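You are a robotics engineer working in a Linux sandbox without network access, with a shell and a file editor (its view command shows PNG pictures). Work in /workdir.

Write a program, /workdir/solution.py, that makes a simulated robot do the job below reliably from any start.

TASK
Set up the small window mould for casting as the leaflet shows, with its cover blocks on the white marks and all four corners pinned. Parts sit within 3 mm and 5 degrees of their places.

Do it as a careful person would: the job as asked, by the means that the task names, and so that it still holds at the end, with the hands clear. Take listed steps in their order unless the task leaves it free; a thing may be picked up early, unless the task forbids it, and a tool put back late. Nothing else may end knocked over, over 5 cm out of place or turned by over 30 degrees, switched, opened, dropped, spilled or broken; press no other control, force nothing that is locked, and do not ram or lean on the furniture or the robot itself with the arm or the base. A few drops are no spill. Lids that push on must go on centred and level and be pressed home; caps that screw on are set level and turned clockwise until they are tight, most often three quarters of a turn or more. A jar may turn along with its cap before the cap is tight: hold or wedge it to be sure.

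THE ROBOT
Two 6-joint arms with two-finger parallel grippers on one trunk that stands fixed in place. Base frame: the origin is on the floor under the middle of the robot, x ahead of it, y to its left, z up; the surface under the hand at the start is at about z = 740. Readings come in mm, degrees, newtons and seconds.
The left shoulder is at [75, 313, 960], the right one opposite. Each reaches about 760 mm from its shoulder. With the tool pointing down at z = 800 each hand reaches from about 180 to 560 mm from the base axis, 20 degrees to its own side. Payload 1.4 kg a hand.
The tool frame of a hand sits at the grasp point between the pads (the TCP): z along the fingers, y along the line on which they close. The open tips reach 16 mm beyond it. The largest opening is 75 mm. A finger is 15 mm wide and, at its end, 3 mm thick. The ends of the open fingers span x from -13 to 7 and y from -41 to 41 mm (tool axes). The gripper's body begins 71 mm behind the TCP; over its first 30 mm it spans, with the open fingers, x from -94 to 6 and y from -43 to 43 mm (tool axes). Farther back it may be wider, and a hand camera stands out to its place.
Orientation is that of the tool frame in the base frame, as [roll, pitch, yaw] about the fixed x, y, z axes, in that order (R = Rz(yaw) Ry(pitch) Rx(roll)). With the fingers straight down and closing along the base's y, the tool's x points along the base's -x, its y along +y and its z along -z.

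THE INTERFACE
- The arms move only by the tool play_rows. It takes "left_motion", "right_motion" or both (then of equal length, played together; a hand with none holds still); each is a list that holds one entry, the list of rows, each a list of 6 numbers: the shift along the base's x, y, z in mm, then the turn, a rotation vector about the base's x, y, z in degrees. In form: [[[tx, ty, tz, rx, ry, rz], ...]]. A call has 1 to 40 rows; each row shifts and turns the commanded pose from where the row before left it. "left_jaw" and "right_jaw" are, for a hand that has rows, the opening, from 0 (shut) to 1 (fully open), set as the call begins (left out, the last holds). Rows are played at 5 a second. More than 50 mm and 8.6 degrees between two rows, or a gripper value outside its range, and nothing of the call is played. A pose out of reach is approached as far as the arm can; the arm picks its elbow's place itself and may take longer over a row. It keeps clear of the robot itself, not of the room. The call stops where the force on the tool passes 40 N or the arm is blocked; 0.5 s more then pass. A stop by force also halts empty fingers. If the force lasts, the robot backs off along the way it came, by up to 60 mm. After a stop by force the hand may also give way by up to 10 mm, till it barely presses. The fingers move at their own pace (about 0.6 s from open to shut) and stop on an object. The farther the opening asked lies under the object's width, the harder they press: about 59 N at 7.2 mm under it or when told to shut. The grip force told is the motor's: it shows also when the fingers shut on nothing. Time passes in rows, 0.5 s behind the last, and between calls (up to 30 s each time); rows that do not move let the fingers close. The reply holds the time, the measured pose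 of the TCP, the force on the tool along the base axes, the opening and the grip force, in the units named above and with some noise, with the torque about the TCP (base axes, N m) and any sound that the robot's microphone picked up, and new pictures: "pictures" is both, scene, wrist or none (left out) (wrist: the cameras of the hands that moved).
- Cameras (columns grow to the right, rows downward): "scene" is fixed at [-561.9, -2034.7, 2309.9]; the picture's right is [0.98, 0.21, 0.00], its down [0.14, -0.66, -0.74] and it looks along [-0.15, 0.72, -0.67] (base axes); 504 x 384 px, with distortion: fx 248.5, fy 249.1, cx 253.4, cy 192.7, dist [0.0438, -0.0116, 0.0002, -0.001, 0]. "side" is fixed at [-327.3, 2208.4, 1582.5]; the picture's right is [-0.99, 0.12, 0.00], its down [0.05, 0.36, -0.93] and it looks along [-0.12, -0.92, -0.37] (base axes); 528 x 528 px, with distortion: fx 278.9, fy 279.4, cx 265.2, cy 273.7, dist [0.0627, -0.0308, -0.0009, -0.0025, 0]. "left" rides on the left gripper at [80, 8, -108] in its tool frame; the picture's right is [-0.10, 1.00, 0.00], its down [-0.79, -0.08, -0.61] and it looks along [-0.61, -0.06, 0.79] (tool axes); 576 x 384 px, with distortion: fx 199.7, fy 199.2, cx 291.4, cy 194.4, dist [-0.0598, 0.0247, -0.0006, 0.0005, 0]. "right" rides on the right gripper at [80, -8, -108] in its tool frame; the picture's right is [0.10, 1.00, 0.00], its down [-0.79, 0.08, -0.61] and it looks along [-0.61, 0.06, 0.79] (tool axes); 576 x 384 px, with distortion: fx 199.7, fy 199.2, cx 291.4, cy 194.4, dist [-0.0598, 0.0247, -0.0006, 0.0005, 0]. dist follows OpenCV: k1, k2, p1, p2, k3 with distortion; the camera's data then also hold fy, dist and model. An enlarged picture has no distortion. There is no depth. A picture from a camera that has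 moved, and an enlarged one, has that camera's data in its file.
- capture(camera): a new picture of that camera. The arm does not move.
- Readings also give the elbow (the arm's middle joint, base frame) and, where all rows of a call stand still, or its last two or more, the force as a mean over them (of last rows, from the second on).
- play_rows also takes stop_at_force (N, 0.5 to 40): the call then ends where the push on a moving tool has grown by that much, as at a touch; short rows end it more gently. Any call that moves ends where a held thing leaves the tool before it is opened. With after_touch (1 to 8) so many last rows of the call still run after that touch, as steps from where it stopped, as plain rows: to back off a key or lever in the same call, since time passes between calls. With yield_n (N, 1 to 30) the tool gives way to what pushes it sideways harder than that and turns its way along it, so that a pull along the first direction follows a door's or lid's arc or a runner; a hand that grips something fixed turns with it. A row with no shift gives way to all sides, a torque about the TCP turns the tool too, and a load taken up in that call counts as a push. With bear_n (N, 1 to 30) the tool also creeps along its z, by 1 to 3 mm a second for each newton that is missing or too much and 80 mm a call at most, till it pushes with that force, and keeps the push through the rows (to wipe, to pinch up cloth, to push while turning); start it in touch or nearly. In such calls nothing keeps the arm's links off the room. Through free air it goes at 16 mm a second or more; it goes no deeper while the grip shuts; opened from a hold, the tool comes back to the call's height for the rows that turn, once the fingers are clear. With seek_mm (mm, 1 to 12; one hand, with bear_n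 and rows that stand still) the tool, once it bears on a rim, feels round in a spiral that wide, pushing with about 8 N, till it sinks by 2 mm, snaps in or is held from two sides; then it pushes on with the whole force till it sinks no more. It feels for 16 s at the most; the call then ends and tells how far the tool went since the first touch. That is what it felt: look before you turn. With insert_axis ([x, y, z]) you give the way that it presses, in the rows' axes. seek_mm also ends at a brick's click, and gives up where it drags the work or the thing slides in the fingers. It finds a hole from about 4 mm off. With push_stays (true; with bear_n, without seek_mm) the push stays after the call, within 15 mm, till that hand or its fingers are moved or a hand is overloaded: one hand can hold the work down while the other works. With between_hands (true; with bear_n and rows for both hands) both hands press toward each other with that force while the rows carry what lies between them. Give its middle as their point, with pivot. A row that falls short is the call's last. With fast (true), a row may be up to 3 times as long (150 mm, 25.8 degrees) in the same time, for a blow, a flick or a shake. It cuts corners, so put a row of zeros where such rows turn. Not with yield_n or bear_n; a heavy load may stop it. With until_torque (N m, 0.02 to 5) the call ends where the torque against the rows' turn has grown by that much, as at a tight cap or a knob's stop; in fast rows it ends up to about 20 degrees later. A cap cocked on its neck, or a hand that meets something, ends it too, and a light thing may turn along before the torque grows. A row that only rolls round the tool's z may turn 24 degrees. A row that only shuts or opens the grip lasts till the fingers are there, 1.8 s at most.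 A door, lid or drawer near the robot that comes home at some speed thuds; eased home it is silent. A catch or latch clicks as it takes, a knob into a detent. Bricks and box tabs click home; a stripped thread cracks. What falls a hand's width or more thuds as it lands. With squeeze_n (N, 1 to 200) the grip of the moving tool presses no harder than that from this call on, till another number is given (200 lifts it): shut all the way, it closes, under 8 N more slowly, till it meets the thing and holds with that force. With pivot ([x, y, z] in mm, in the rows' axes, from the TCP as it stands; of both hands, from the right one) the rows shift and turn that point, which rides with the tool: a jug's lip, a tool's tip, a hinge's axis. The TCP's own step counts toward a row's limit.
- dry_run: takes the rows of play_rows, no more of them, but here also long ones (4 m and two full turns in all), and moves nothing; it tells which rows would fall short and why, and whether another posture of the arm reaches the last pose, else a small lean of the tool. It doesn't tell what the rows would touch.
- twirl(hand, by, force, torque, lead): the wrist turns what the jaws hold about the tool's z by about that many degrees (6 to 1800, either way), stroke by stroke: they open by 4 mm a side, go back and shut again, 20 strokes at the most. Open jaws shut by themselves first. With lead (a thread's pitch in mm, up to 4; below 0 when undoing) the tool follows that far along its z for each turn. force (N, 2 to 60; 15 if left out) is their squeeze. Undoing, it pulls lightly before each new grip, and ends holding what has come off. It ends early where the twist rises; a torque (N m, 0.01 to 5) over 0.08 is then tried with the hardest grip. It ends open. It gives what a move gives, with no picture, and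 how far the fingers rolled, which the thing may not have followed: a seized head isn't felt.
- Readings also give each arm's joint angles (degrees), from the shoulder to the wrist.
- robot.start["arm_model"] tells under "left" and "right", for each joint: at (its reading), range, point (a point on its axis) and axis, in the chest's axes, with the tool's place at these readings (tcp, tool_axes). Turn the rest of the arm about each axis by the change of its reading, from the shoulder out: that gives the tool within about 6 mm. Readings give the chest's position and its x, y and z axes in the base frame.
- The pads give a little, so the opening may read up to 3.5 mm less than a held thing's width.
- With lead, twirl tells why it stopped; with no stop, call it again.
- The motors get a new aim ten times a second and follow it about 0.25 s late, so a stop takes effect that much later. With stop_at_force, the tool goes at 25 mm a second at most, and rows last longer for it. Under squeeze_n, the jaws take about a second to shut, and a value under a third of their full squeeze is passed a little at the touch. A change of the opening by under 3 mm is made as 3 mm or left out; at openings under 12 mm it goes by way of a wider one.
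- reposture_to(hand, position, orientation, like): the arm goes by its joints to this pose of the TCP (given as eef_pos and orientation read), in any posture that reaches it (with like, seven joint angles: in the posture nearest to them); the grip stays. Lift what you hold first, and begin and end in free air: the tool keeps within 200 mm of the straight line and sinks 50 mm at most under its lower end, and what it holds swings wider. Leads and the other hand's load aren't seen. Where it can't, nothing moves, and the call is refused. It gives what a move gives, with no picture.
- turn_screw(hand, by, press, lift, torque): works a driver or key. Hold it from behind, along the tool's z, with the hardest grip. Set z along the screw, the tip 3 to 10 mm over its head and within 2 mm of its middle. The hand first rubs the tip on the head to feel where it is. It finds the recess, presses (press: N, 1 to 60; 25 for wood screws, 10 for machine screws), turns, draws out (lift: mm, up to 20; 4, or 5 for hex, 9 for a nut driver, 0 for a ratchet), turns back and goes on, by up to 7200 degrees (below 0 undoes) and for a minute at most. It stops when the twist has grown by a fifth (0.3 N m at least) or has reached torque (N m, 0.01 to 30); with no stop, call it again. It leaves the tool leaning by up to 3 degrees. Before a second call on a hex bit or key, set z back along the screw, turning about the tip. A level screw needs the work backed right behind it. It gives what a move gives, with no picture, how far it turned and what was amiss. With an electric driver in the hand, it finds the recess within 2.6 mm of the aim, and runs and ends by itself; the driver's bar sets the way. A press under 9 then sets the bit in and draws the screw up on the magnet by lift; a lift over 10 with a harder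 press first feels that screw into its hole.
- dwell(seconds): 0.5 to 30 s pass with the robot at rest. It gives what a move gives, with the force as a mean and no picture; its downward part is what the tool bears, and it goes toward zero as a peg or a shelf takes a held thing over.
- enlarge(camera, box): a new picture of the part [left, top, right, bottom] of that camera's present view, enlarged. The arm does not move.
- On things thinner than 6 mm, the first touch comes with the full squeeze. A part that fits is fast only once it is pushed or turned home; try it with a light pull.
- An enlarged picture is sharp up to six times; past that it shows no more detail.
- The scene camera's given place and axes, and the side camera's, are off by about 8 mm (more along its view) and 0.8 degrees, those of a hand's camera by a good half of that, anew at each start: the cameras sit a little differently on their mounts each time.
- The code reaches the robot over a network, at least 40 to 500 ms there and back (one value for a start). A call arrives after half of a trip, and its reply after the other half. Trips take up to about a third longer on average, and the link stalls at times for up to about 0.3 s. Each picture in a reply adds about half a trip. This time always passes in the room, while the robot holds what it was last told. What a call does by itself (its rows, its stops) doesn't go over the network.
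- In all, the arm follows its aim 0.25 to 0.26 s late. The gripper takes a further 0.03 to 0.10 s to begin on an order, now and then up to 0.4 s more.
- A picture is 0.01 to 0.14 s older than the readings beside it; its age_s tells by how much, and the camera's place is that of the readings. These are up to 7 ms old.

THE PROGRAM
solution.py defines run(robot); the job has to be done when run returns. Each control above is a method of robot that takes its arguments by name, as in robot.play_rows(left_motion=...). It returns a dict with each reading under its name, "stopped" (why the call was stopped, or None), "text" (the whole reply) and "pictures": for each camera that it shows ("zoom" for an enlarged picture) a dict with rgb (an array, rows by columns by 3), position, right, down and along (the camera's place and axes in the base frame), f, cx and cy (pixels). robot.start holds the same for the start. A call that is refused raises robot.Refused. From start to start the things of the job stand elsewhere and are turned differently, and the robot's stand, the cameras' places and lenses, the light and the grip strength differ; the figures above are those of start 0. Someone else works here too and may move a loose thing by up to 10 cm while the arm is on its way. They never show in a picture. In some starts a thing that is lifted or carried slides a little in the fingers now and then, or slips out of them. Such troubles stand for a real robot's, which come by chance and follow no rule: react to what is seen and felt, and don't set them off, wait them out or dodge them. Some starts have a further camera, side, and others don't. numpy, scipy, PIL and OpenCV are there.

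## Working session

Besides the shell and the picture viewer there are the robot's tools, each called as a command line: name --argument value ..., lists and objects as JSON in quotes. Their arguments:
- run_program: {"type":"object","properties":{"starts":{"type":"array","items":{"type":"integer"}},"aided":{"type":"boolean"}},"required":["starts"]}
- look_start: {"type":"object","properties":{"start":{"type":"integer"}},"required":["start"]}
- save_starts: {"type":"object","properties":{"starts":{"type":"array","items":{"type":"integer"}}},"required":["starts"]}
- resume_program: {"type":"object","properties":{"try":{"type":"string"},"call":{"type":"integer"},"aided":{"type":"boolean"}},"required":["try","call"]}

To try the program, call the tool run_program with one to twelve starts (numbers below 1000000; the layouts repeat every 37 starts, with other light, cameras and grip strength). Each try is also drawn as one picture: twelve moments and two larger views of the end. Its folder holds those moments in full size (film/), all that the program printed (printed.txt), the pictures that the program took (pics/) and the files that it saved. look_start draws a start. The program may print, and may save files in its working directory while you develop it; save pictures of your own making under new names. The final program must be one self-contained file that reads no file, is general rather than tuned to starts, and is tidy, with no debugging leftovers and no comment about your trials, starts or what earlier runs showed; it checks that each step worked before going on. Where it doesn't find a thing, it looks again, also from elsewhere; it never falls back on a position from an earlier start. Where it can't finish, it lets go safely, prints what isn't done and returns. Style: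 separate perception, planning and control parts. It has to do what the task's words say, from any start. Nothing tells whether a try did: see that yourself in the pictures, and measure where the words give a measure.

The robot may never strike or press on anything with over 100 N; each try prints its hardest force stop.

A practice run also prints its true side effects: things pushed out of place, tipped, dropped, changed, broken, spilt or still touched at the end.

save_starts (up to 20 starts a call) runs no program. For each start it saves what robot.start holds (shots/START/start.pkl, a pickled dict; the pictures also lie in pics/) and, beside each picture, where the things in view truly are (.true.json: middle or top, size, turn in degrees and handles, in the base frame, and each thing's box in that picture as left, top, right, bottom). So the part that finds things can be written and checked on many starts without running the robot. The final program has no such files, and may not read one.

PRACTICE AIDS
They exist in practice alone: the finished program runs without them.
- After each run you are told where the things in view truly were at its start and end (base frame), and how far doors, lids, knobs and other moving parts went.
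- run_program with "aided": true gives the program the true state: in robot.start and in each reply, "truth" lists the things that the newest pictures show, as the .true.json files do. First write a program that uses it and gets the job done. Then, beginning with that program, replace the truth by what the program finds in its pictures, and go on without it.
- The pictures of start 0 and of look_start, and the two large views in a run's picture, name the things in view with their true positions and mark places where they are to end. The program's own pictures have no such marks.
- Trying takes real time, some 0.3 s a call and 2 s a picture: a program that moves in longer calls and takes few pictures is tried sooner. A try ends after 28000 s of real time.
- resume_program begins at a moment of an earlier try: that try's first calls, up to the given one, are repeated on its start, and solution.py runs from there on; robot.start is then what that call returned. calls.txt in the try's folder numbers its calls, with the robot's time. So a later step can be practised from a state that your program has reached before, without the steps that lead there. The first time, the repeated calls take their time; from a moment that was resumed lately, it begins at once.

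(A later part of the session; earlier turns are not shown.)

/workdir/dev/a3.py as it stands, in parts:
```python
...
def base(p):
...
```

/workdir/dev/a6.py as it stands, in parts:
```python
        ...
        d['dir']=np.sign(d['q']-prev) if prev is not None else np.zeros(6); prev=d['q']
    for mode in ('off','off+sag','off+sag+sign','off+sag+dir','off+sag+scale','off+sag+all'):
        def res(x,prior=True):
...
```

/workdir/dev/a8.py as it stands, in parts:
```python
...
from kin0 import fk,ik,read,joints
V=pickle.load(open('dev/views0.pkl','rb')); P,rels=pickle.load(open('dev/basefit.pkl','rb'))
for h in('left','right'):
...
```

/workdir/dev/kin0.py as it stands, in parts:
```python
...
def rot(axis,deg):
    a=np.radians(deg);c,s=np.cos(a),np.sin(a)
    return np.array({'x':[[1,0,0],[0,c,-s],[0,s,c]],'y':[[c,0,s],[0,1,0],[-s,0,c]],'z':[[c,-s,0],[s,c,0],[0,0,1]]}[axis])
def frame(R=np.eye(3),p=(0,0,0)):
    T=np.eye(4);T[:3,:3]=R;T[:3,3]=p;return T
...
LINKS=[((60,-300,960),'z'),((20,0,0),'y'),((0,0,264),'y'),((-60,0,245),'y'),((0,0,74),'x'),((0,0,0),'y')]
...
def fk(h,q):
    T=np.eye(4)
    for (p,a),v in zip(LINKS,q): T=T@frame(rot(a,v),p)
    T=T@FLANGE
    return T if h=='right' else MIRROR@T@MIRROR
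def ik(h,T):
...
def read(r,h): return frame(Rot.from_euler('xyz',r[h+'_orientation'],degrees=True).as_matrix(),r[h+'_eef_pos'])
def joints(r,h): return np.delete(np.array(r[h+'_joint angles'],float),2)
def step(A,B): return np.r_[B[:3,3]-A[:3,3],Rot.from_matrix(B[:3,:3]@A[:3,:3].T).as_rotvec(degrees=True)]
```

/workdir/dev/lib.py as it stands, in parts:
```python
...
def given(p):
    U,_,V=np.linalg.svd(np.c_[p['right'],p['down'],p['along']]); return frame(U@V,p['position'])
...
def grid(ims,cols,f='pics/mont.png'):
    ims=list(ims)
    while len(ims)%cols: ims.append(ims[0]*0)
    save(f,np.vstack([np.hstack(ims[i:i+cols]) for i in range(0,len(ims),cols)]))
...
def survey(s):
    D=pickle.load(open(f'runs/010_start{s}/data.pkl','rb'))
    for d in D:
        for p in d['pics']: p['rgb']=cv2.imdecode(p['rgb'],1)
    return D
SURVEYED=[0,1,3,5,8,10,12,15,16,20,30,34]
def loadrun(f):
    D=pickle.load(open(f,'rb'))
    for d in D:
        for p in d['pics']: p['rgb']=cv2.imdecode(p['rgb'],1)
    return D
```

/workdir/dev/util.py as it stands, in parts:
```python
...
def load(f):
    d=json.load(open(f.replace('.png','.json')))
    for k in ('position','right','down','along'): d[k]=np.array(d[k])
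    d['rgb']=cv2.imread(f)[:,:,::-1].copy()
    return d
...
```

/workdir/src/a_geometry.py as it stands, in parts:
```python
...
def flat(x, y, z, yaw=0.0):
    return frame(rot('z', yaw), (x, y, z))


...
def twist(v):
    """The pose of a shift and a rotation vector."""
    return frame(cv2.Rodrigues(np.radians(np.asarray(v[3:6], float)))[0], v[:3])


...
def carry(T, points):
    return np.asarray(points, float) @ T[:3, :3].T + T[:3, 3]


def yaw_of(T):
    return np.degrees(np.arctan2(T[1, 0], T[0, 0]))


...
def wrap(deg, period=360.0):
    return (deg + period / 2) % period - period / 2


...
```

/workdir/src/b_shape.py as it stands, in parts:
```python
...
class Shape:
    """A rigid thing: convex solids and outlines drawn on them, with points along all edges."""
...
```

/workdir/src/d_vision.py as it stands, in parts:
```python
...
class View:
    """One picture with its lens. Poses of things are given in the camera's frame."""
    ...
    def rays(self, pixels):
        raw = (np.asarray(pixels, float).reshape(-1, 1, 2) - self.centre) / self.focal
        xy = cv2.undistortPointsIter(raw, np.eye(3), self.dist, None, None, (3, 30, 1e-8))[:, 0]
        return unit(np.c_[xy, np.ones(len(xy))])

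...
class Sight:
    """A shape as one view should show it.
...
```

View /workdir/pics/mont.png

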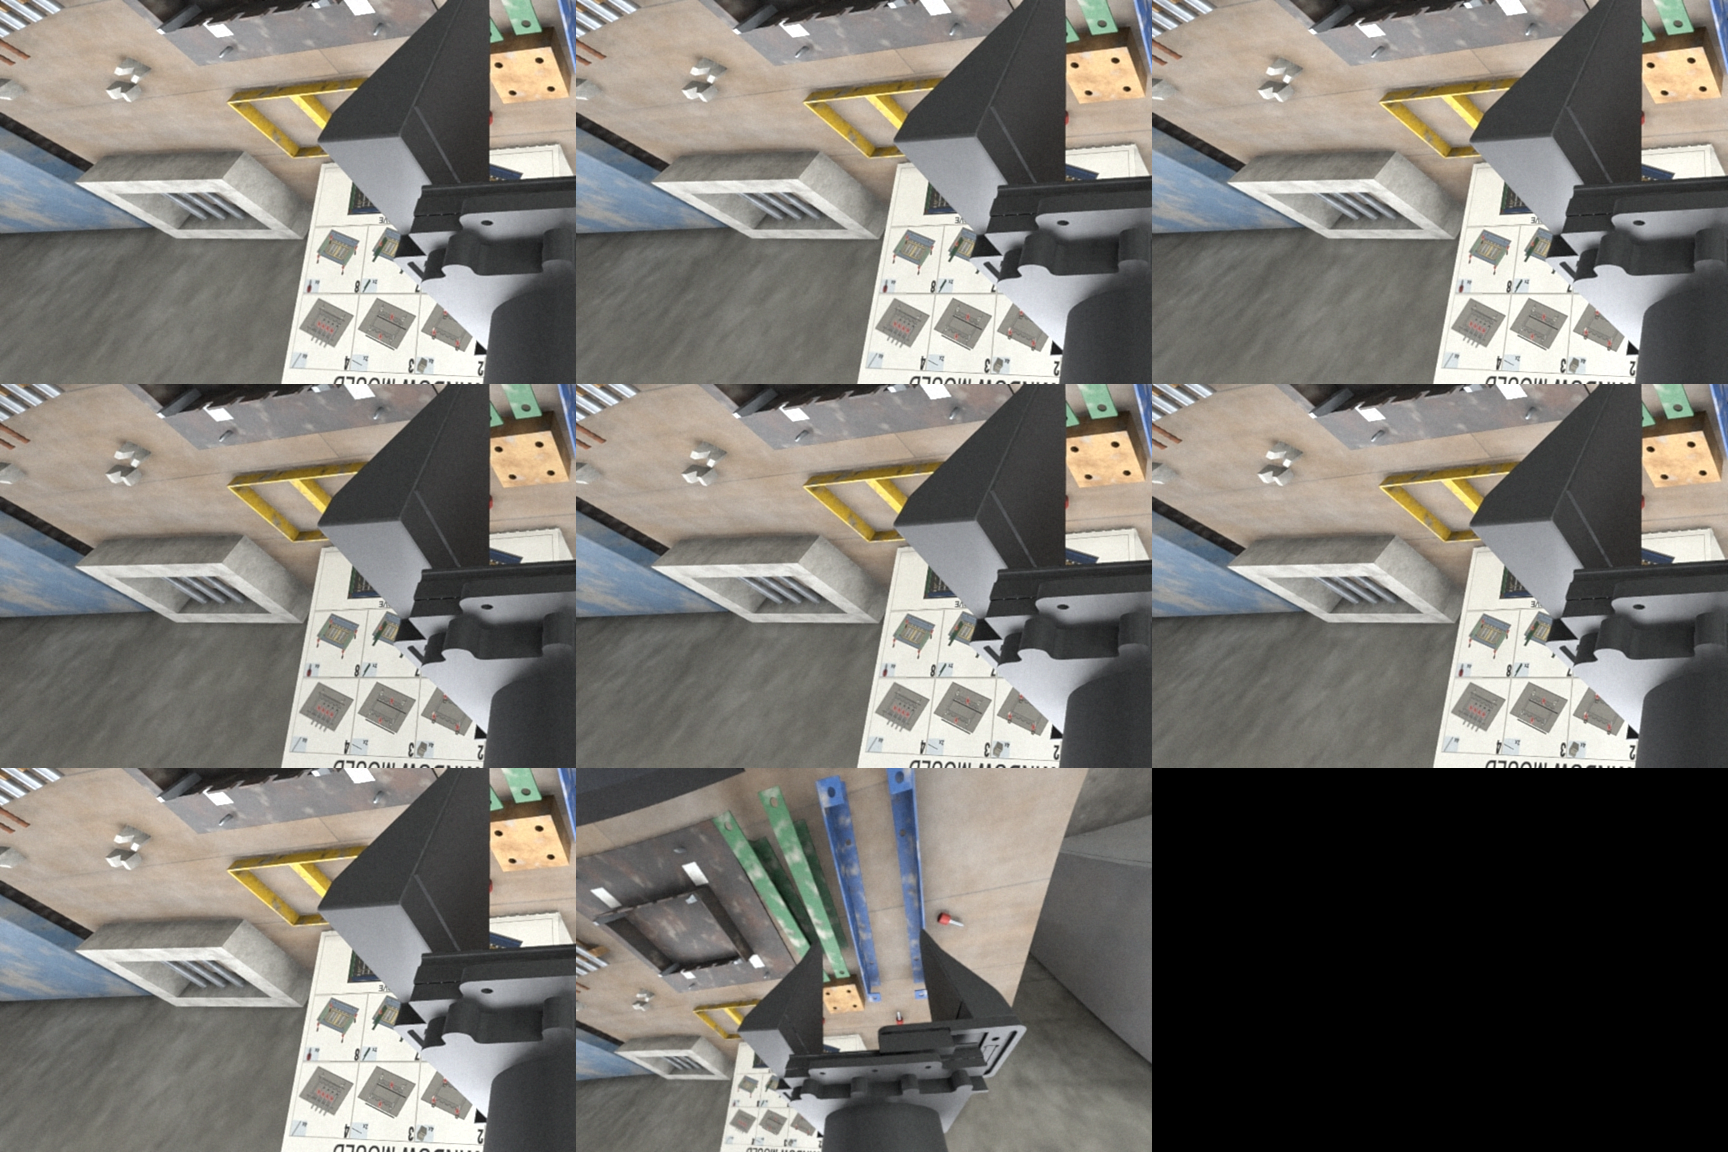

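```bash
cd /workdir; export OMP_NUM_THREADS=1; python - <<'EOF'
import sys; sys.path.insert(0,'dev')
from lib import *
D=loadrun('runs/011_start0/data.pkl')
W=[d for d in D if d['tag']=='wall'];P=[d for d in D if d['tag']=='pin'];B=[d for d in D if d['tag']=='block'];F=[d for d in D if d['tag']=='frame'];O=[d for d in D if d['tag']=='own']
grid([W[0]['pics'][2]['rgb'],W[1]['pics'][2]['rgb'],W[6]['pics'][2]['rgb'],P[0]['pics'][1]['rgb'],P[4]['pics'][1]['rgb'],P[5]['pics'][1]['rgb'],B[0]['pics'][1]['rgb'],B[1]['pics'][1]['rgb'],F[1]['pics'][2]['rgb'],O[0]['pics'][1]['rgb'],O[3]['pics'][2]['rgb'],O[4]['pics'][1]['rgb']],3)
EOF
```

```text
(no output)
```

View /workdir/pics/mont.png

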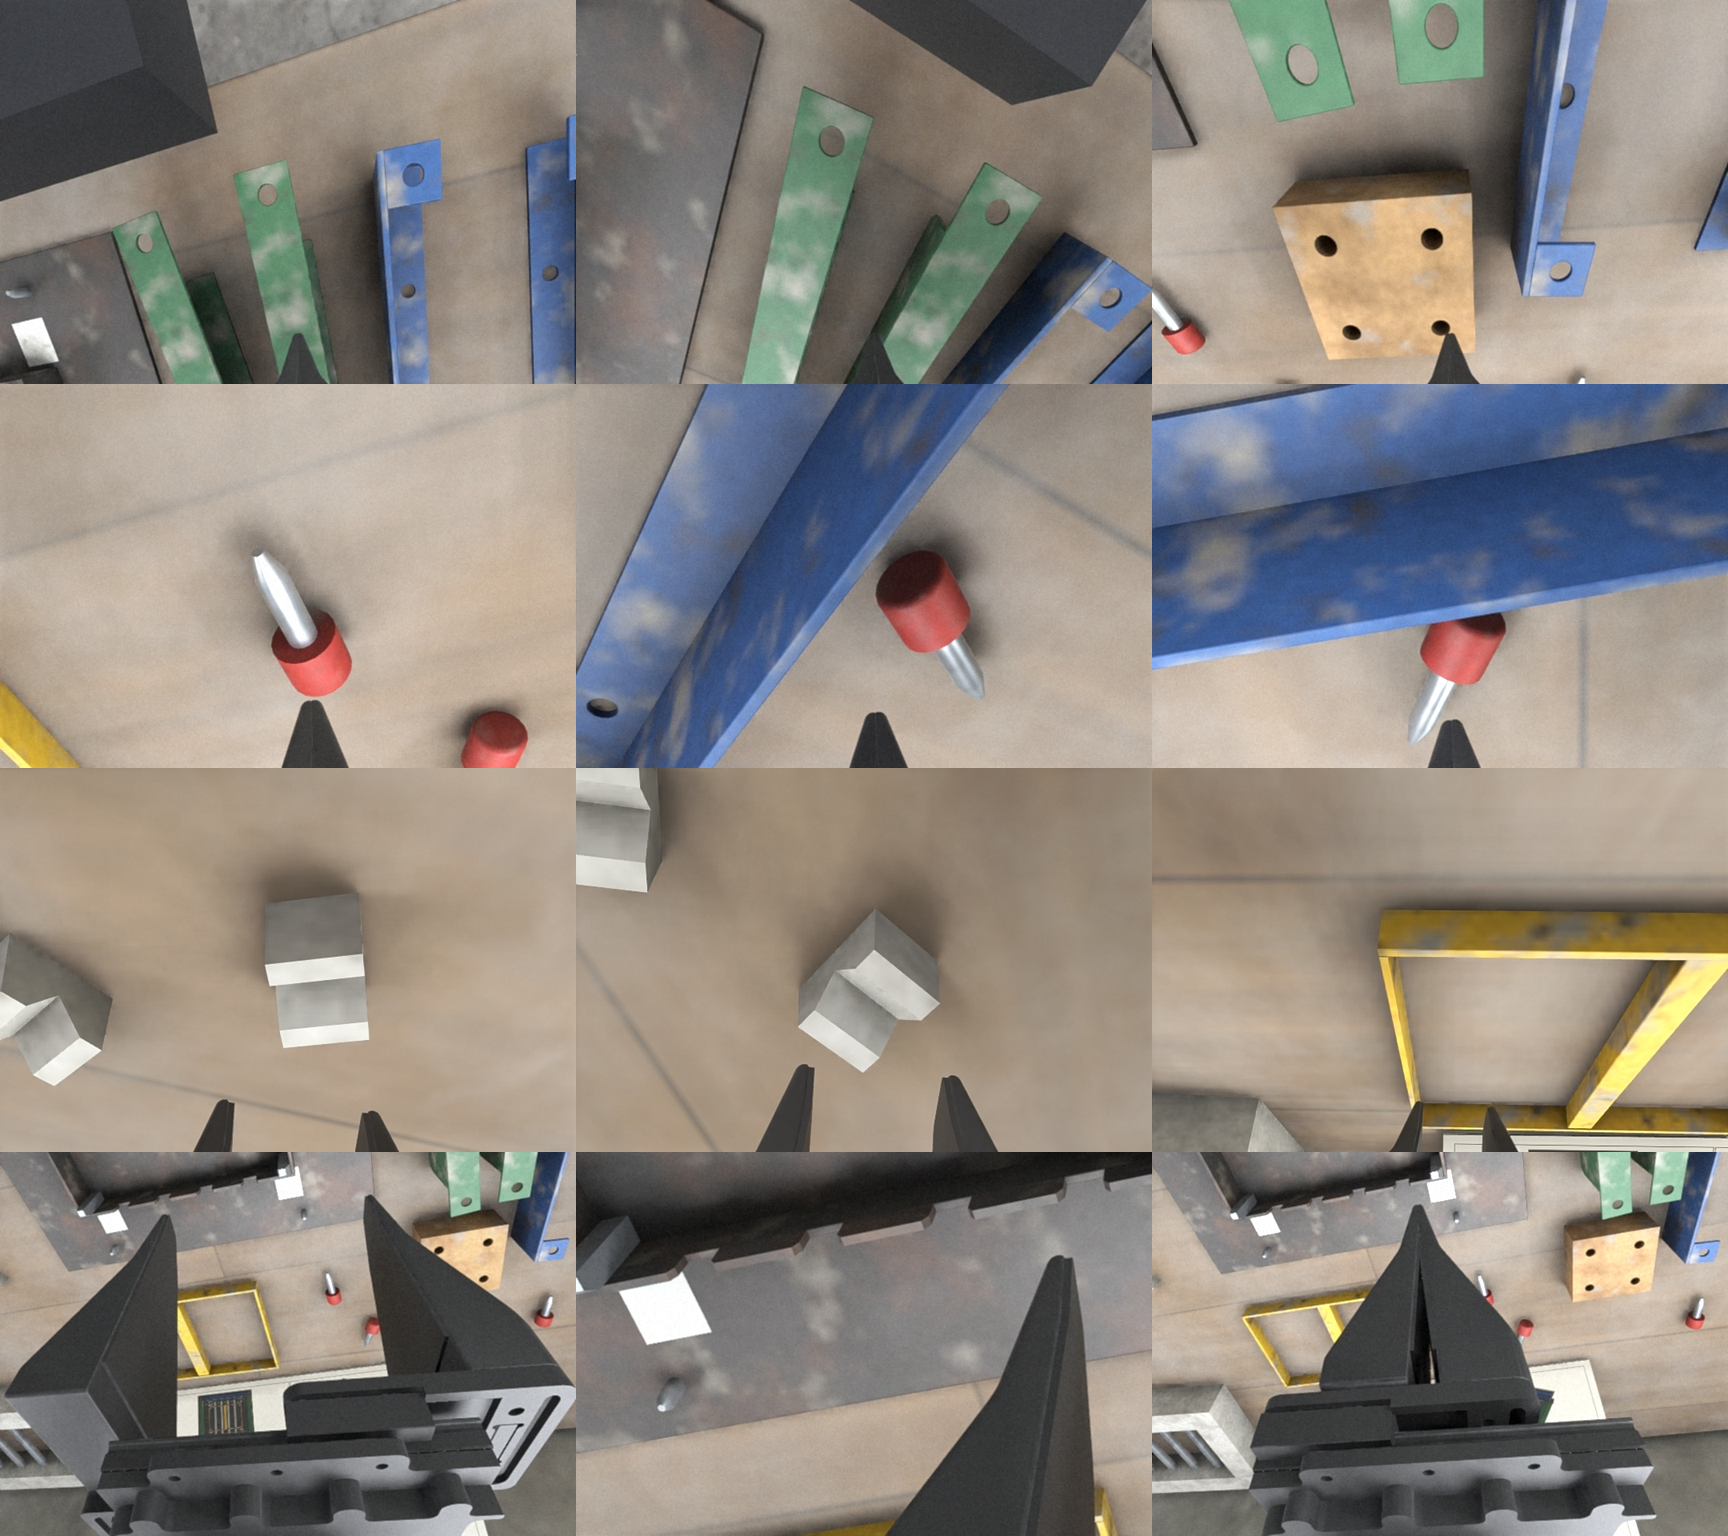

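```bash
cd /workdir; export OMP_NUM_THREADS=1; python - <<'EOF'
import sys; sys.path.insert(0,'dev')
from lib import *
import pickle
P,_=pickle.load(open('dev/basefit.pkl','rb')); print({k:round(v,2) for k,v in P.items()})
ims=[]
for s in (1,5,10,12,16,20):
    D=survey(s); ims+=[cv2.resize(D[i]['pics'][0]['rgb'][:300],None,fx=.8,fy=.8,interpolation=cv2.INTER_AREA) for i in (3,4,8,9) if i<len(D)]
    print(s,len(D))
grid(ims,4)
EOF
```

```text
{'px': np.float64(149.96), 'py': 185, 'pt': np.float64(4.48), 'mx': np.float64(92.72), 'my': np.float64(100.15), 'mw': np.float64(16.2), 'ml': np.float64(13.18), 'cx': np.float64(72.67), 'cy': np.float64(110.09), 'ct': np.float64(2.77), 'ctx': np.float64(3.03), 'ch': np.float64(31.83), 'nz': np.float64(19.27), 'nw': np.float64(6.56), 'nc': np.float64(1.91), 'ncz': np.float64(2.93), 'b1': np.float64(22.03), 'b2': np.float64(66.09), 'dx': np.float64(127.67), 'dy': np.float64(110.2), 'dr': np.float64(3.5), 'dh': np.float64(10.97), 'dt': np.float64(16.14), 'dtr': np.float64(1.41), 'qx0': np.float64(58.97), 'qx1': np.float64(69.07), 'qy0': np.float64(96.56), 'qy1': np.float64(106.64), 'qh': np.float64(35.93), 'qt': np.float64(44.09), 'qi': np.float64(3.95), 'qj': np.float64(-0.09)}
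1 10
5 10
10 10
12 10
16 10
20 10
```

View /workdir/pics/mont.png

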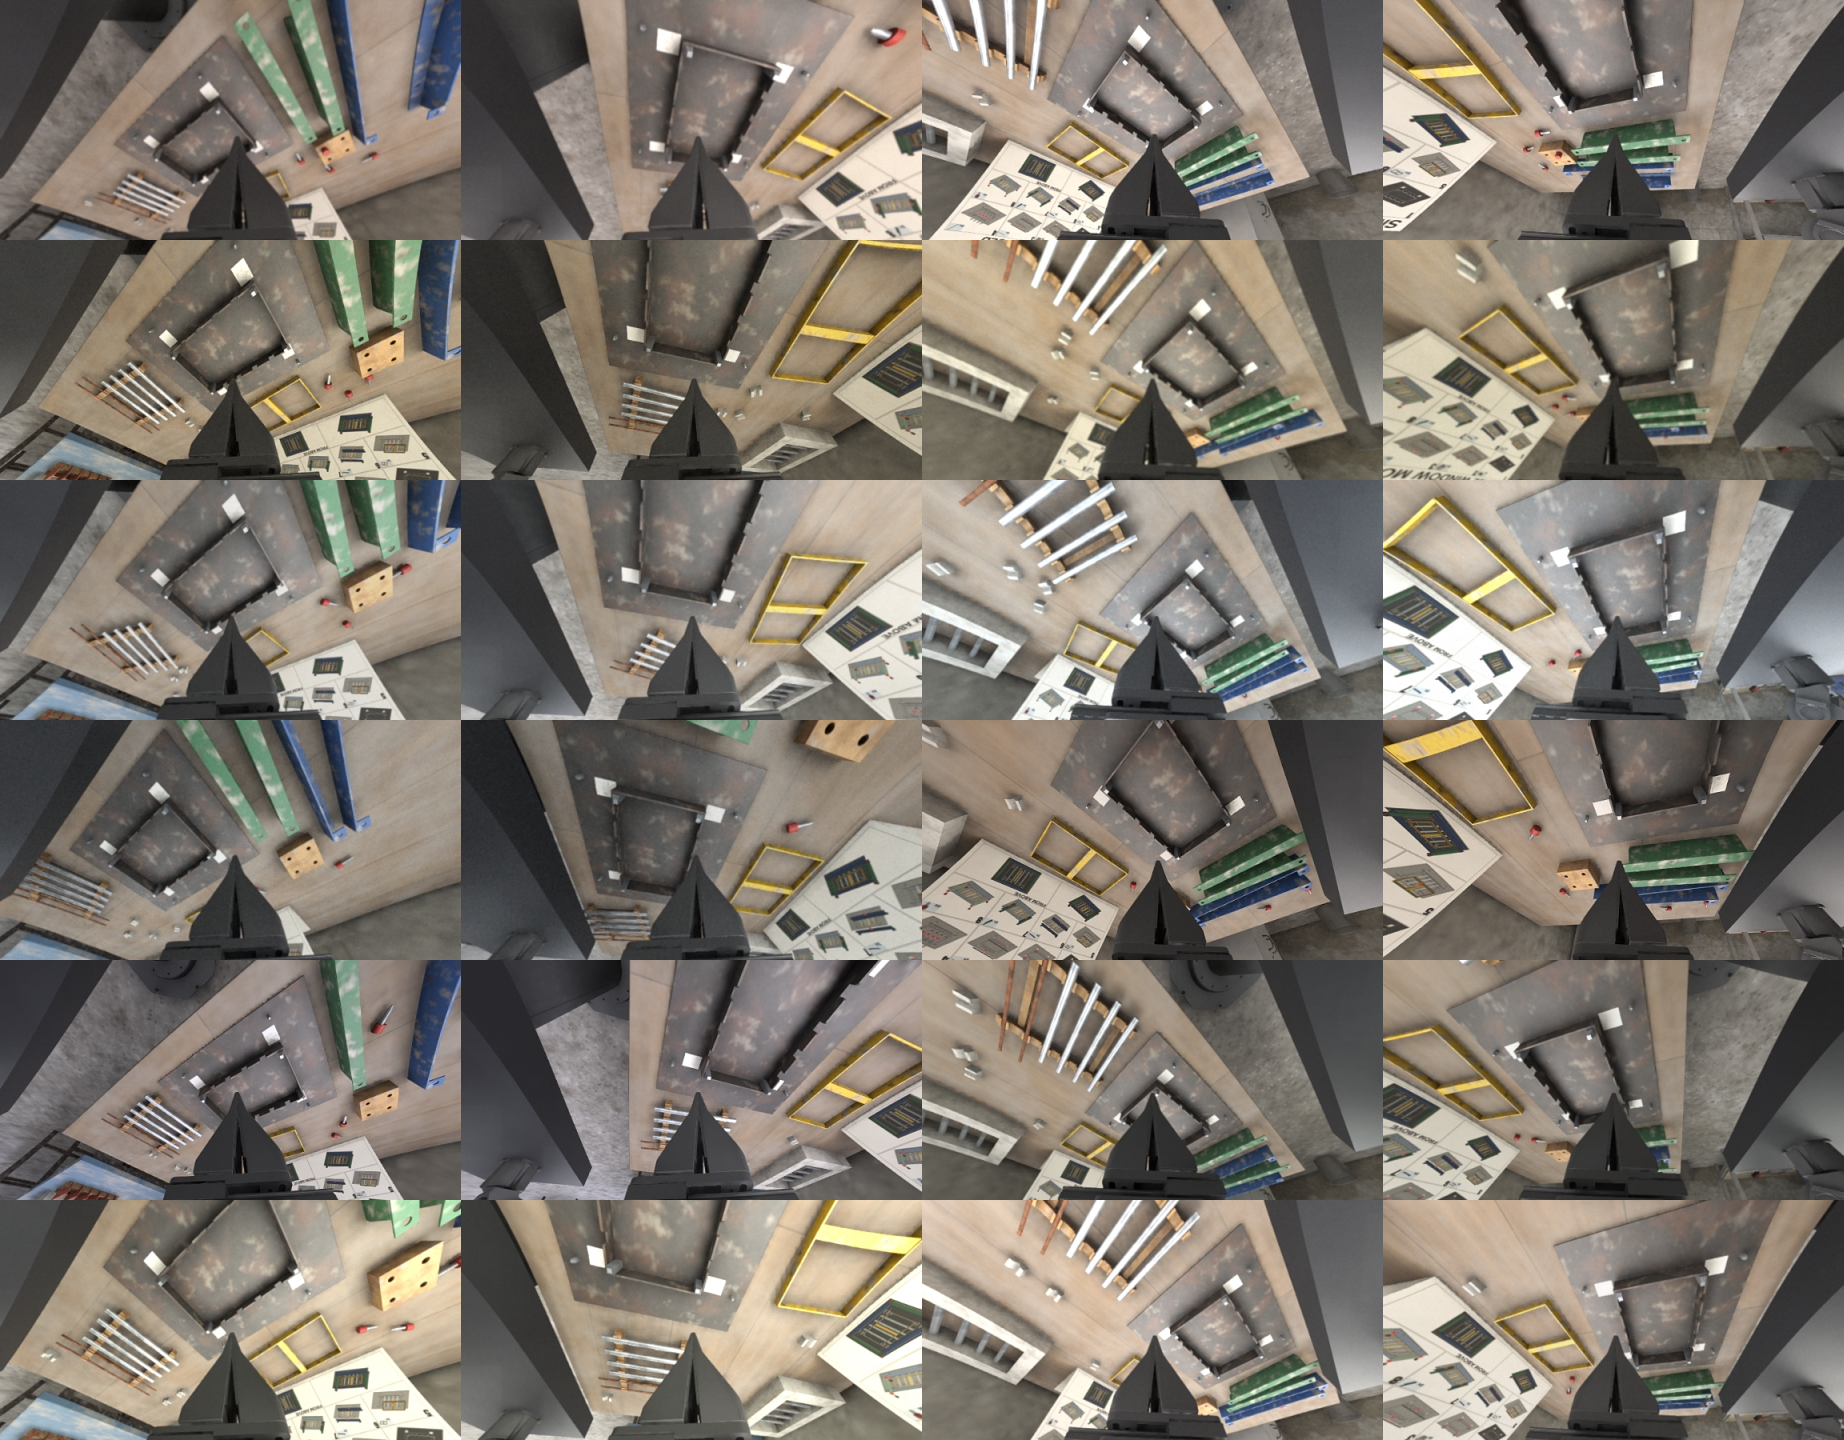

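```bash
cd /workdir; export OMP_NUM_THREADS=1; cat > dev/b3.py <<'EOF'
import sys; sys.path.insert(0,'dev')
from a3 import *
from kin0 import fk,ik,read,joints
P=dict(px=149.8,py=184.8,pt=4.6,mx=92.5,my=100,mw=16.1,ml=13.1,cx=72.5,cy=110,ct=2.9,ctx=3,ch=31.9,nz=19.3,nw=6.5,nc=2,ncz=3,b1=22,b2=66,dx=127.5,dy=110,dr=3.5,dh=11,dt=16,dtr=1.4,qx0=59,qx1=69,qy0=96.5,qy1=106.5,qh=36,qt=44,qi=4,qj=.01)
B=Shape(*base(P),spacing=1.5)
GR=Shape([np.array([(6,0,18),(-10,-6,18),(-10,6,18),(4,-45,-68),(4,45,-68),(-90,45,-68),(-90,-45,-68)],float),box(-94,12,-70,70,-140,-62)],spacing=50)
MARKS=np.array([(92.5,100),(92.5,-100),(-92.5,-100),(-92.5,100)])
def on_plane(v,C,px,z):
    d=v.rays(px)@C[:3,:3].T; return C[:3,3]+d*((z-C[2,3])/np.minimum(d[:,2],-1e-3))[:,None]
def marks(v,C):
    g=cv2.GaussianBlur(v.image.min(2),(0,0),.8); back=cv2.medianBlur(g.astype(np.uint8),41).astype(np.float32)
    n,lab,st,cen=cv2.connectedComponentsWithStats(((g>1.45*back+10)&(g>130)).astype(np.uint8)); out=[]
    for i in range(1,n):
        if st[i,4]<12: continue
        u=cen[i]; p=on_plane(v,C,[u,u+(1,0),u+(0,1)],745); area=st[i,4]*norm(np.cross(p[1]-p[0],p[2]-p[0]))
        m=(lab==i).astype(np.uint8); rim=cv2.dilate(m,np.ones((13,13)))>cv2.dilate(m,np.ones((5,5)))
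        dark=np.percentile(g[rim],80)/np.percentile(g[lab==i],70)
        if 150<area<1500 and dark<.68 and 100<p[0,0]<800: out.append((p[0,:2],area,dark))
    return out
def find_base(v,C,blk):
    M=sorted(marks(v,C),key=lambda m:-min(m[1],700)*(1-m[2]))[:5]; hyp=[]
    for (a,*_),(b,*_) in itertools.combinations(M,2):
        for i,j in itertools.permutations(range(4),2):
            if i>1: continue
            d=MARKS[j]-MARKS[i]
            if abs(norm(b-a)/norm(d)-1)>.13: continue
            yaw=np.degrees(np.arctan2(*(b-a)[::-1])-np.arctan2(*d[::-1])); R=rot('z',yaw)[:2,:2]
            c=(a+b)/2-R@(MARKS[i]+MARKS[j])/2; W=flat(*c,745,wrap(yaw,180))
            ms=carry(W,np.c_[MARKS,np.zeros(4)])[:,:2]
            hyp.append((sum(max(0,1-norm(ms-m[0],axis=1).min()/35) for m in M),W))
    best=None
    for sc,W in sorted(hyp,key=lambda h:-h[0])[:8]:
        s=Sight(v,B,lambda x:inv(C)@W@twist(x),blk,gap=4); f=Fit([s],[8,8,10,2.5,2.5,3])
        W=W@twist(f.x); f=Fit([s],[3,3,4,1,1,1]); W=W@twist(f.x)
        if best is None or f.support>best[0]: best=(f.support,W,len(M),len(hyp))
        if f.support>.7: break
    return best
if __name__=='__main__':
    out={}
    for s in SURVEYED:
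        D=survey(s); t=time.time(); line=[]
        for i in (3,4,8,9):
            d=D[i]; p=d['pics'][0]; v=View(p); C=given(p); blk=[(GR,inv(C)@read(d['r'],d['h']),3)]
            b=find_base(v,C,blk)
            if b is None: line.append('none'); continue
            rel=inv(C)@b[1]
            ss=[Sight(View(q),B,lambda x,q=q:inv(given(q))@C@rel@twist(x),[(GR,inv(given(q))@read(d['r'],d['h']),3)]) for q in d['pics'][1:3]]
            f=Fit(ss,[1,1,2,.5,.5,.5]); W=C@rel@twist(f.x)
            line.append(f'{b[0]:.2f}/{f.support:.2f} {W[:3,3].round()} {yaw_of(W):.0f}'); out[s,i]=(rel@twist(f.x),f.cov,f.support)
        print(s,' | '.join(line),round(time.time()-t,1))
    pickle.dump(out,open('dev/survey_base.pkl','wb'))
EOF
python dev/b3.py
```

```text
0 0.78/0.81 [344. 137. 741.] 8 | 0.85/0.93 [322. 126. 738.] 8 | 0.82/0.90 [300. 159. 756.] 7 | 0.82/0.90 [316. 153. 753.] 7 2.7
1 0.73/0.72 [431.  -9. 766.] 2 | 0.79/0.83 [431.  -9. 761.] 2 | 0.84/0.83 [411. -34. 732.] 2 | 0.77/0.89 [426. -32. 740.] 2 2.8
3 0.85/0.72 [439.  -6. 760.] 4 | 0.85/0.91 [430.  -9. 755.] 4 | 0.79/0.87 [436.   4. 748.] -1 | none 1.1
5 0.75/0.92 [388.  98. 745.] 1 | 0.78/0.88 [382.  91. 745.] 1 | 0.76/0.84 [360.  82. 743.] 3 | 0.74/0.76 [375.  81. 747.] 3 3.0
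8 0.74/0.88 [370. -18. 759.] -1 | 0.82/0.91 [369. -12. 756.] -1 | 0.71/0.86 [370.  -8. 749.] -3 | 0.78/0.89 [366.  -7. 750.] -3 3.0
10 0.75/0.89 [377.  90. 745.] 1 | 0.75/0.87 [373.  90. 743.] 1 | 0.79/0.76 [392. 106. 747.] 0 | 0.83/0.87 [388. 115. 745.] -0 1.9
12 0.80/0.91 [342. -68. 761.] 1 | 0.85/0.94 [335. -72. 757.] 1 | 0.82/0.84 [326. -49. 748.] -1 | 0.86/0.92 [322. -46. 750.] -1 2.0
15 0.85/0.90 [420. 101. 731.] -2 | 0.39/0.31 [417. -96. 731.] -1 | 0.83/0.93 [425. 118. 750.] 1 | 0.83/0.89 [426. 116. 749.] 1 2.9
16 0.86/0.80 [477. 105. 744.] -2 | 0.40/0.38 [ 479. -115.  745.] -2 | 0.81/0.91 [479. 109. 747.] 1 | 0.80/0.88 [482. 111. 749.] 1 2.9
20 0.82/0.85 [328. 139. 755.] 1 | 0.42/0.32 [299. -46. 746.] -89 | 0.82/0.90 [335. 153. 746.] -2 | 0.84/0.91 [330. 157. 748.] -1 3.2
30 0.80/0.89 [337.  84. 748.] 3 | 0.27/0.12 [ 447. -141.  744.] -40 | 0.80/0.83 [320.  84. 750.] 2 | 0.80/0.87 [329.  84. 751.] 2 3.2
34 0.77/0.89 [431.  58. 742.] -1 | 0.45/0.40 [ 432. -162.  746.] -2 | 0.82/0.89 [430.  42. 729.] 0 | 0.79/0.85 [431.  48. 733.] -0 3.6
```

```bash
cd /workdir; export OMP_NUM_THREADS=1; cat > dev/b4.py <<'EOF'
import sys; sys.path.insert(0,'dev')
from b3 import *
import kin0
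V=pickle.load(open('dev/views0.pkl','rb')); P_,rels=pickle.load(open('dev/basefit.pkl','rb'))
for d,r in zip(V,rels): r=r.copy(); r[:3,3]*=.9985; d['rel']=r
V=[d for i,d in enumerate(V) if i!=21]
MIR=kin0.MIRROR
def chain(q,dl=np.zeros((6,6))):
    T=np.eye(4);out=[]
    for (p,a),v,e in zip(kin0.LINKS,q,dl): T=T@frame(None,p)@twist(e)@frame(rot(a,v)); out.append(T)
    return out
def torques(q):
    Ts=chain(q); tcp=Ts[-1]@kin0.FLANGE
    ms=[(1.47,carry(Ts[1],[0,0,132])),(1.0,carry(Ts[2],[-55,0,122])),(.47,carry(Ts[3],[-20,0,55])),(.4,carry(Ts[4],[0,0,0])),(.9,carry(tcp,[-40,0,-90]))]
    return np.array([sum(np.cross(c-Ts[j][:3,3],[0,0,-9.81*m])@Ts[j][:3,'xyz'.index(kin0.LINKS[j][1])]/1000 for k,(m,c) in enumerate(ms) if k+1>=j) for j in range(6)])
for h in('left','right'):
    S=[d for d in V if d['h']==h]
    X=np.mean([inv(fk(h,joints(d['r'],h)))@given(d['pics'][0]) for d in S],0); U,_,Vt=np.linalg.svd(X[:3,:3]); X[:3,:3]=U@Vt
    prev=None
    for d in S:
        d['q']=ik(h,given(d['pics'][0])@inv(X)); d['tau']=torques(d['q']); d['err']=ik(h,d['cmd'])-d['q']
    W=flat(330,150,745,0)
    for mode in ('off','off+sag','off+sag+err','off+sag+sign','off+sag+scale','off+sag+shift','off+sag+tilt','off+sag+shift+tilt','off+sag+links','off+sag+sign+err+scale','off+sag+sign+err+scale+shift'):
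        def res(x,prior=True):
            r=[]; dl=np.zeros((6,6))
            if 'shift' in mode: dl[0,:3]=x[0:3]
            if 'tilt' in mode: dl[0,3:5]=x[39:41]
            if 'links' in mode: dl[1:5,:3]=x[41:53].reshape(4,3)
            for d in S:
                q=d['q']+x[9:15]
                if 'sag' in mode: q=q+x[15:21]*d['tau']
                if 'sign' in mode: q=q+x[21:27]*np.tanh(d['tau']/.1)
                if 'err' in mode: q=q+x[27:33]*d['err']
                if 'scale' in mode: q=q+x[33:39]*(d['q']-[0,30,90,40,90,0])/50
                T=chain(q,dl)[-1]@kin0.FLANGE
                if h=='left': T=MIR@T@MIR
                Tm=W@inv(d['rel'])@inv(X@twist(x[3:9]))
                r.append(step(T,Tm)*[1,1,1,3,3,3])
            r=np.array(r)
            return np.r_[r.ravel(),x[:3]/30,x[3:9]/[4,4,4,.5,.5,.5]*.5,x[9:]/10] if prior else r/[1,1,1,3,3,3]
        x=least_squares(res,np.zeros(53)).x
        print(h,mode,'rms',np.sqrt((res(x,False)**2).mean(0)),'off',x[9:15],'sag',x[16:21],'mount',x[3:9])
        ex={'shift':x[:3],'tilt':x[39:41],'links':x[41:53],'sign':x[21:27],'err':x[27:33],'scale':x[33:39]}
        print('      ',{k:str(v) for k,v in ex.items() if k in mode})
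EOF
python dev/b4.py
```

```text
left off rms [3.9  2.95 3.75 0.39 0.46 0.22] off [-1.25  2.52 -4.49  5.57 -1.82 -8.41] sag [0. 0. 0. 0. 0.] mount [-2.26 -3.2   1.9  -0.08 -0.03  0.6 ]
       {}
left off+sag rms [2.26 2.29 1.33 0.52 0.66 0.23] off [-1.28  5.29 -8.33  5.6  -1.65 -8.92] sag [-0.27  0.62  0.46 -2.71  2.98] mount [-3.67 -2.16  0.99 -0.3   0.52  0.67]
       {}
left off+sag+err rms [2.13 2.22 1.23 0.42 0.59 0.19] off [-1.2   5.58 -8.63  5.32 -1.67 -8.99] sag [-0.27  0.7   0.04 -3.15 -5.14] mount [-4.23 -0.9  -0.98 -0.34  0.65  0.68]
       {'err': '[-0.85  0.03  0.13  0.08 -0.54 -0.3 ]'}
left off+sag+sign rms [2.25 2.28 1.33 0.51 0.67 0.22] off [-1.28  2.66 -4.12  5.59 -1.64 -8.92] sag [-0.27  0.61  0.37 -3.47  0.04] mount [-3.68 -2.14  0.92 -0.29  0.52  0.67]
       {'sign': '[ 0.    2.66 -4.12  0.04  0.2   0.54]'}
left off+sag+scale rms [1.11 1.13 1.28 0.37 0.34 0.36] off [ -0.72   4.8  -13.91   6.38  -1.84  -8.9 ] sag [ -0.13   1.5   -2.62  -3.42 -10.63] mount [-3.65 -0.38 -0.06 -0.37  0.55  0.65]
       {'scale': '[-1.43  0.59  1.62 -0.64 -1.26  0.16]'}
left off+sag+shift rms [0.57 0.49 0.52 0.13 0.14 0.16] off [-0.59 -0.48 -0.95  4.31 -1.87 -8.23] sag [ 0.02  0.18  0.55 -0.69  3.3 ] mount [-3.05  3.63 -3.79 -0.3   0.46  0.61]
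       {'shift': '[17.56  2.32 -4.45]'}
left off+sag+tilt rms [1.81 2.02 1.43 0.55 0.57 0.32] off [-1.21  1.99 -8.39  4.99 -1.31 -8.72] sag [-0.31  0.73 -0.32 -7.53 -2.7 ] mount [-3.52  1.81 -2.67 -0.04  0.48  0.74]
       {'tilt': '[-1.2   3.77]'}
left off+sag+shift+tilt rms [0.58 0.52 0.45 0.08 0.12 0.15] off [-0.59  0.14 -0.44  4.33 -2.07 -8.23] sag [0.04 0.11 0.74 0.64 4.37] mount [-3.    2.89 -3.21 -0.37  0.46  0.6 ]
       {'shift': '[18.44  2.41 -4.31]', 'tilt': '[ 0.19 -0.98]'}
left off+sag+links rms [1.14 1.34 0.79 0.21 0.13 0.19] off [-1.24  0.06  0.8   4.74 -1.8  -8.85] sag [-0.06 -0.15  0.25 -0.73  4.03] mount [-3.25 -7.57  6.97 -0.32  0.42  0.59]
       {'links': '[13.56 -0.37 -6.41 -0.16 -0.37  6.64 -0.91 -0.37 -0.05 -2.97 -0.37 -7.89]'}
left off+sag+sign+err+scale rms [1.09 1.06 1.18 0.33 0.36 0.34] off [-0.74  2.58 -7.13  6.26 -1.83 -8.9 ] sag [-0.15  1.56 -2.87 -4.11 -0.29] mount [-3.68 -0.22 -0.7  -0.34  0.58  0.67]
       {'sign': '[ 0.    2.58 -7.13  0.08  0.21 -2.55]', 'err': '[-0.31 -0.26 -0.14 -0.03 -0.17 -0.22]', 'scale': '[-1.29  1.08  1.76 -0.6  -1.11  0.13]'}
left off+sag+sign+err+scale+shift rms [0.54 0.35 0.42 0.11 0.08 0.09] off [-0.6  -0.91 -0.62  4.38 -1.89 -8.25] sag [ 0.19  0.14  0.2  -2.65 -0.01] mount [-3.09  3.62 -4.2  -0.31  0.52  0.64]
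       {'shift': '[16.4   2.23 -4.88]', 'sign': '[-0.   -0.91 -0.62  0.11  0.19  0.05]', 'err': '[-0.32 -0.19 -0.15 -0.1  -0.1  -0.09]', 'scale': '[-0.01 -0.94  0.35  0.25 -0.64  0.03]'}
right off rms [1.94 1.59 0.89 0.21 0.29 0.18] off [-0.72  0.85 -0.36  1.8   1.18  5.7 ] sag [0. 0. 0. 0. 0.] mount [-2.92  2.54  5.9  -0.18  0.13  0.25]
       {}
right off+sag rms [1.93 1.45 0.74 0.3  0.21 0.18] off [-0.69  0.97 -2.6   1.77  1.29  5.71] sag [ 0.01  0.32  0.22 -0.68 -2.08] mount [-3.    2.63  5.48 -0.23  0.15  0.27]
       {}
right off+sag+err rms [1.73 1.19 0.72 0.26 0.22 0.11] off [-0.69  1.43 -2.87  1.72  1.31  5.72] sag [-0.01  0.36 -0.04 -0.58 -3.82] mount [-3.14  3.85  3.79 -0.28  0.16  0.31]
       {'err': '[-0.69  0.    0.08  0.05 -0.12 -0.12]'}
right off+sag+sign rms [1.89 1.44 0.73 0.31 0.21 0.18] off [-0.69  0.5  -1.21 -0.31  1.3   5.72] sag [ 0.    0.29  0.14 -1.44 -0.06] mount [-3.02  2.65  5.43 -0.22  0.16  0.27]
       {'sign': '[ 0.    0.5  -1.21  2.13  0.19 -0.32]'}
right off+sag+scale rms [1.91 1.27 0.87 0.24 0.23 0.15] off [ 0.06  1.3  -3.24  1.86  1.24  5.7 ] sag [ 0.01  0.42 -0.3  -0.59 -6.57] mount [-3.01  4.49  3.47 -0.32  0.13  0.29]
       {'scale': '[-0.74 -0.08  0.11 -0.04 -0.21 -0.02]'}
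right off+sag+shift rms [1.88 1.05 0.76 0.14 0.2  0.16] off [ 0.05 -0.55 -0.44  1.78  1.35  6.38] sag [ 0.06  0.13  0.14 -0.28  1.37] mount [-2.78  2.57  4.84 -0.31  0.06  0.19]
       {'shift': '[ 7.39 -1.2  -2.45]'}
right off+sag+tilt rms [1.89 1.44 0.49 0.3  0.22 0.18] off [-0.71  1.33 -1.67  1.69  0.99  5.8 ] sag [-0.01  0.18  0.2  -0.57 -1.73] mount [-3.3   2.91  5.37 -0.23  0.17  0.31]
       {'tilt': '[-0.13 -0.41]'}
right off+sag+shift+tilt rms [1.85 0.87 0.45 0.13 0.19 0.15] off [0.23 0.27 0.93 1.57 0.87 6.73] sag [ 0.03 -0.06  0.14  0.17  2.  ] mount [-3.26  2.66  5.08 -0.3   0.07  0.23]
       {'shift': '[ 8.64 -2.58 -1.92]', 'tilt': '[-0.02 -0.84]'}
right off+sag+links rms [1.9  1.39 0.7  0.25 0.23 0.18] off [-0.75 -0.11  0.57  1.33  1.24  5.65] sag [ 0.05 -0.03  0.37 -0.41  0.37] mount [-2.99  1.74  6.01 -0.3   0.14  0.26]
       {'links': '[ 6.63  0.09  0.88 -0.15  0.09 -0.7   0.04  0.09 -0.86  2.38  0.09 -1.6 ]'}
right off+sag+sign+err+scale rms [1.66 1.05 0.74 0.24 0.26 0.13] off [-0.24  0.92 -1.65 -0.75  1.29  5.71] sag [-0.03  0.43 -0.67 -0.75 -0.16] mount [-3.2   4.82  2.61 -0.25  0.14  0.29]
       {'sign': '[-0.    0.92 -1.65  2.78  0.29 -1.45]', 'err': '[-0.6   0.01  0.1   0.08 -0.   -0.1 ]', 'scale': '[-0.45  0.14  0.1  -0.19  0.32 -0.08]'}
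right off+sag+sign+err+scale+shift rms [1.63 0.76 0.72 0.12 0.22 0.1 ] off [ 0.22 -0.08 -0.82  1.79  1.38  6.37] sag [ 0.05  0.22 -0.6  -0.23 -0.06] mount [-2.91  4.5   2.55 -0.29  0.05  0.22]
       {'shift': '[ 6.86 -1.45 -5.66]', 'sign': '[ 0.   -0.08 -0.82  0.89  0.23 -0.53]', 'err': '[-0.61 -0.02  0.06  0.05 -0.07 -0.1 ]', 'scale': '[-0.18 -0.1  -0.13 -0.61  0.48 -0.02]'}
```

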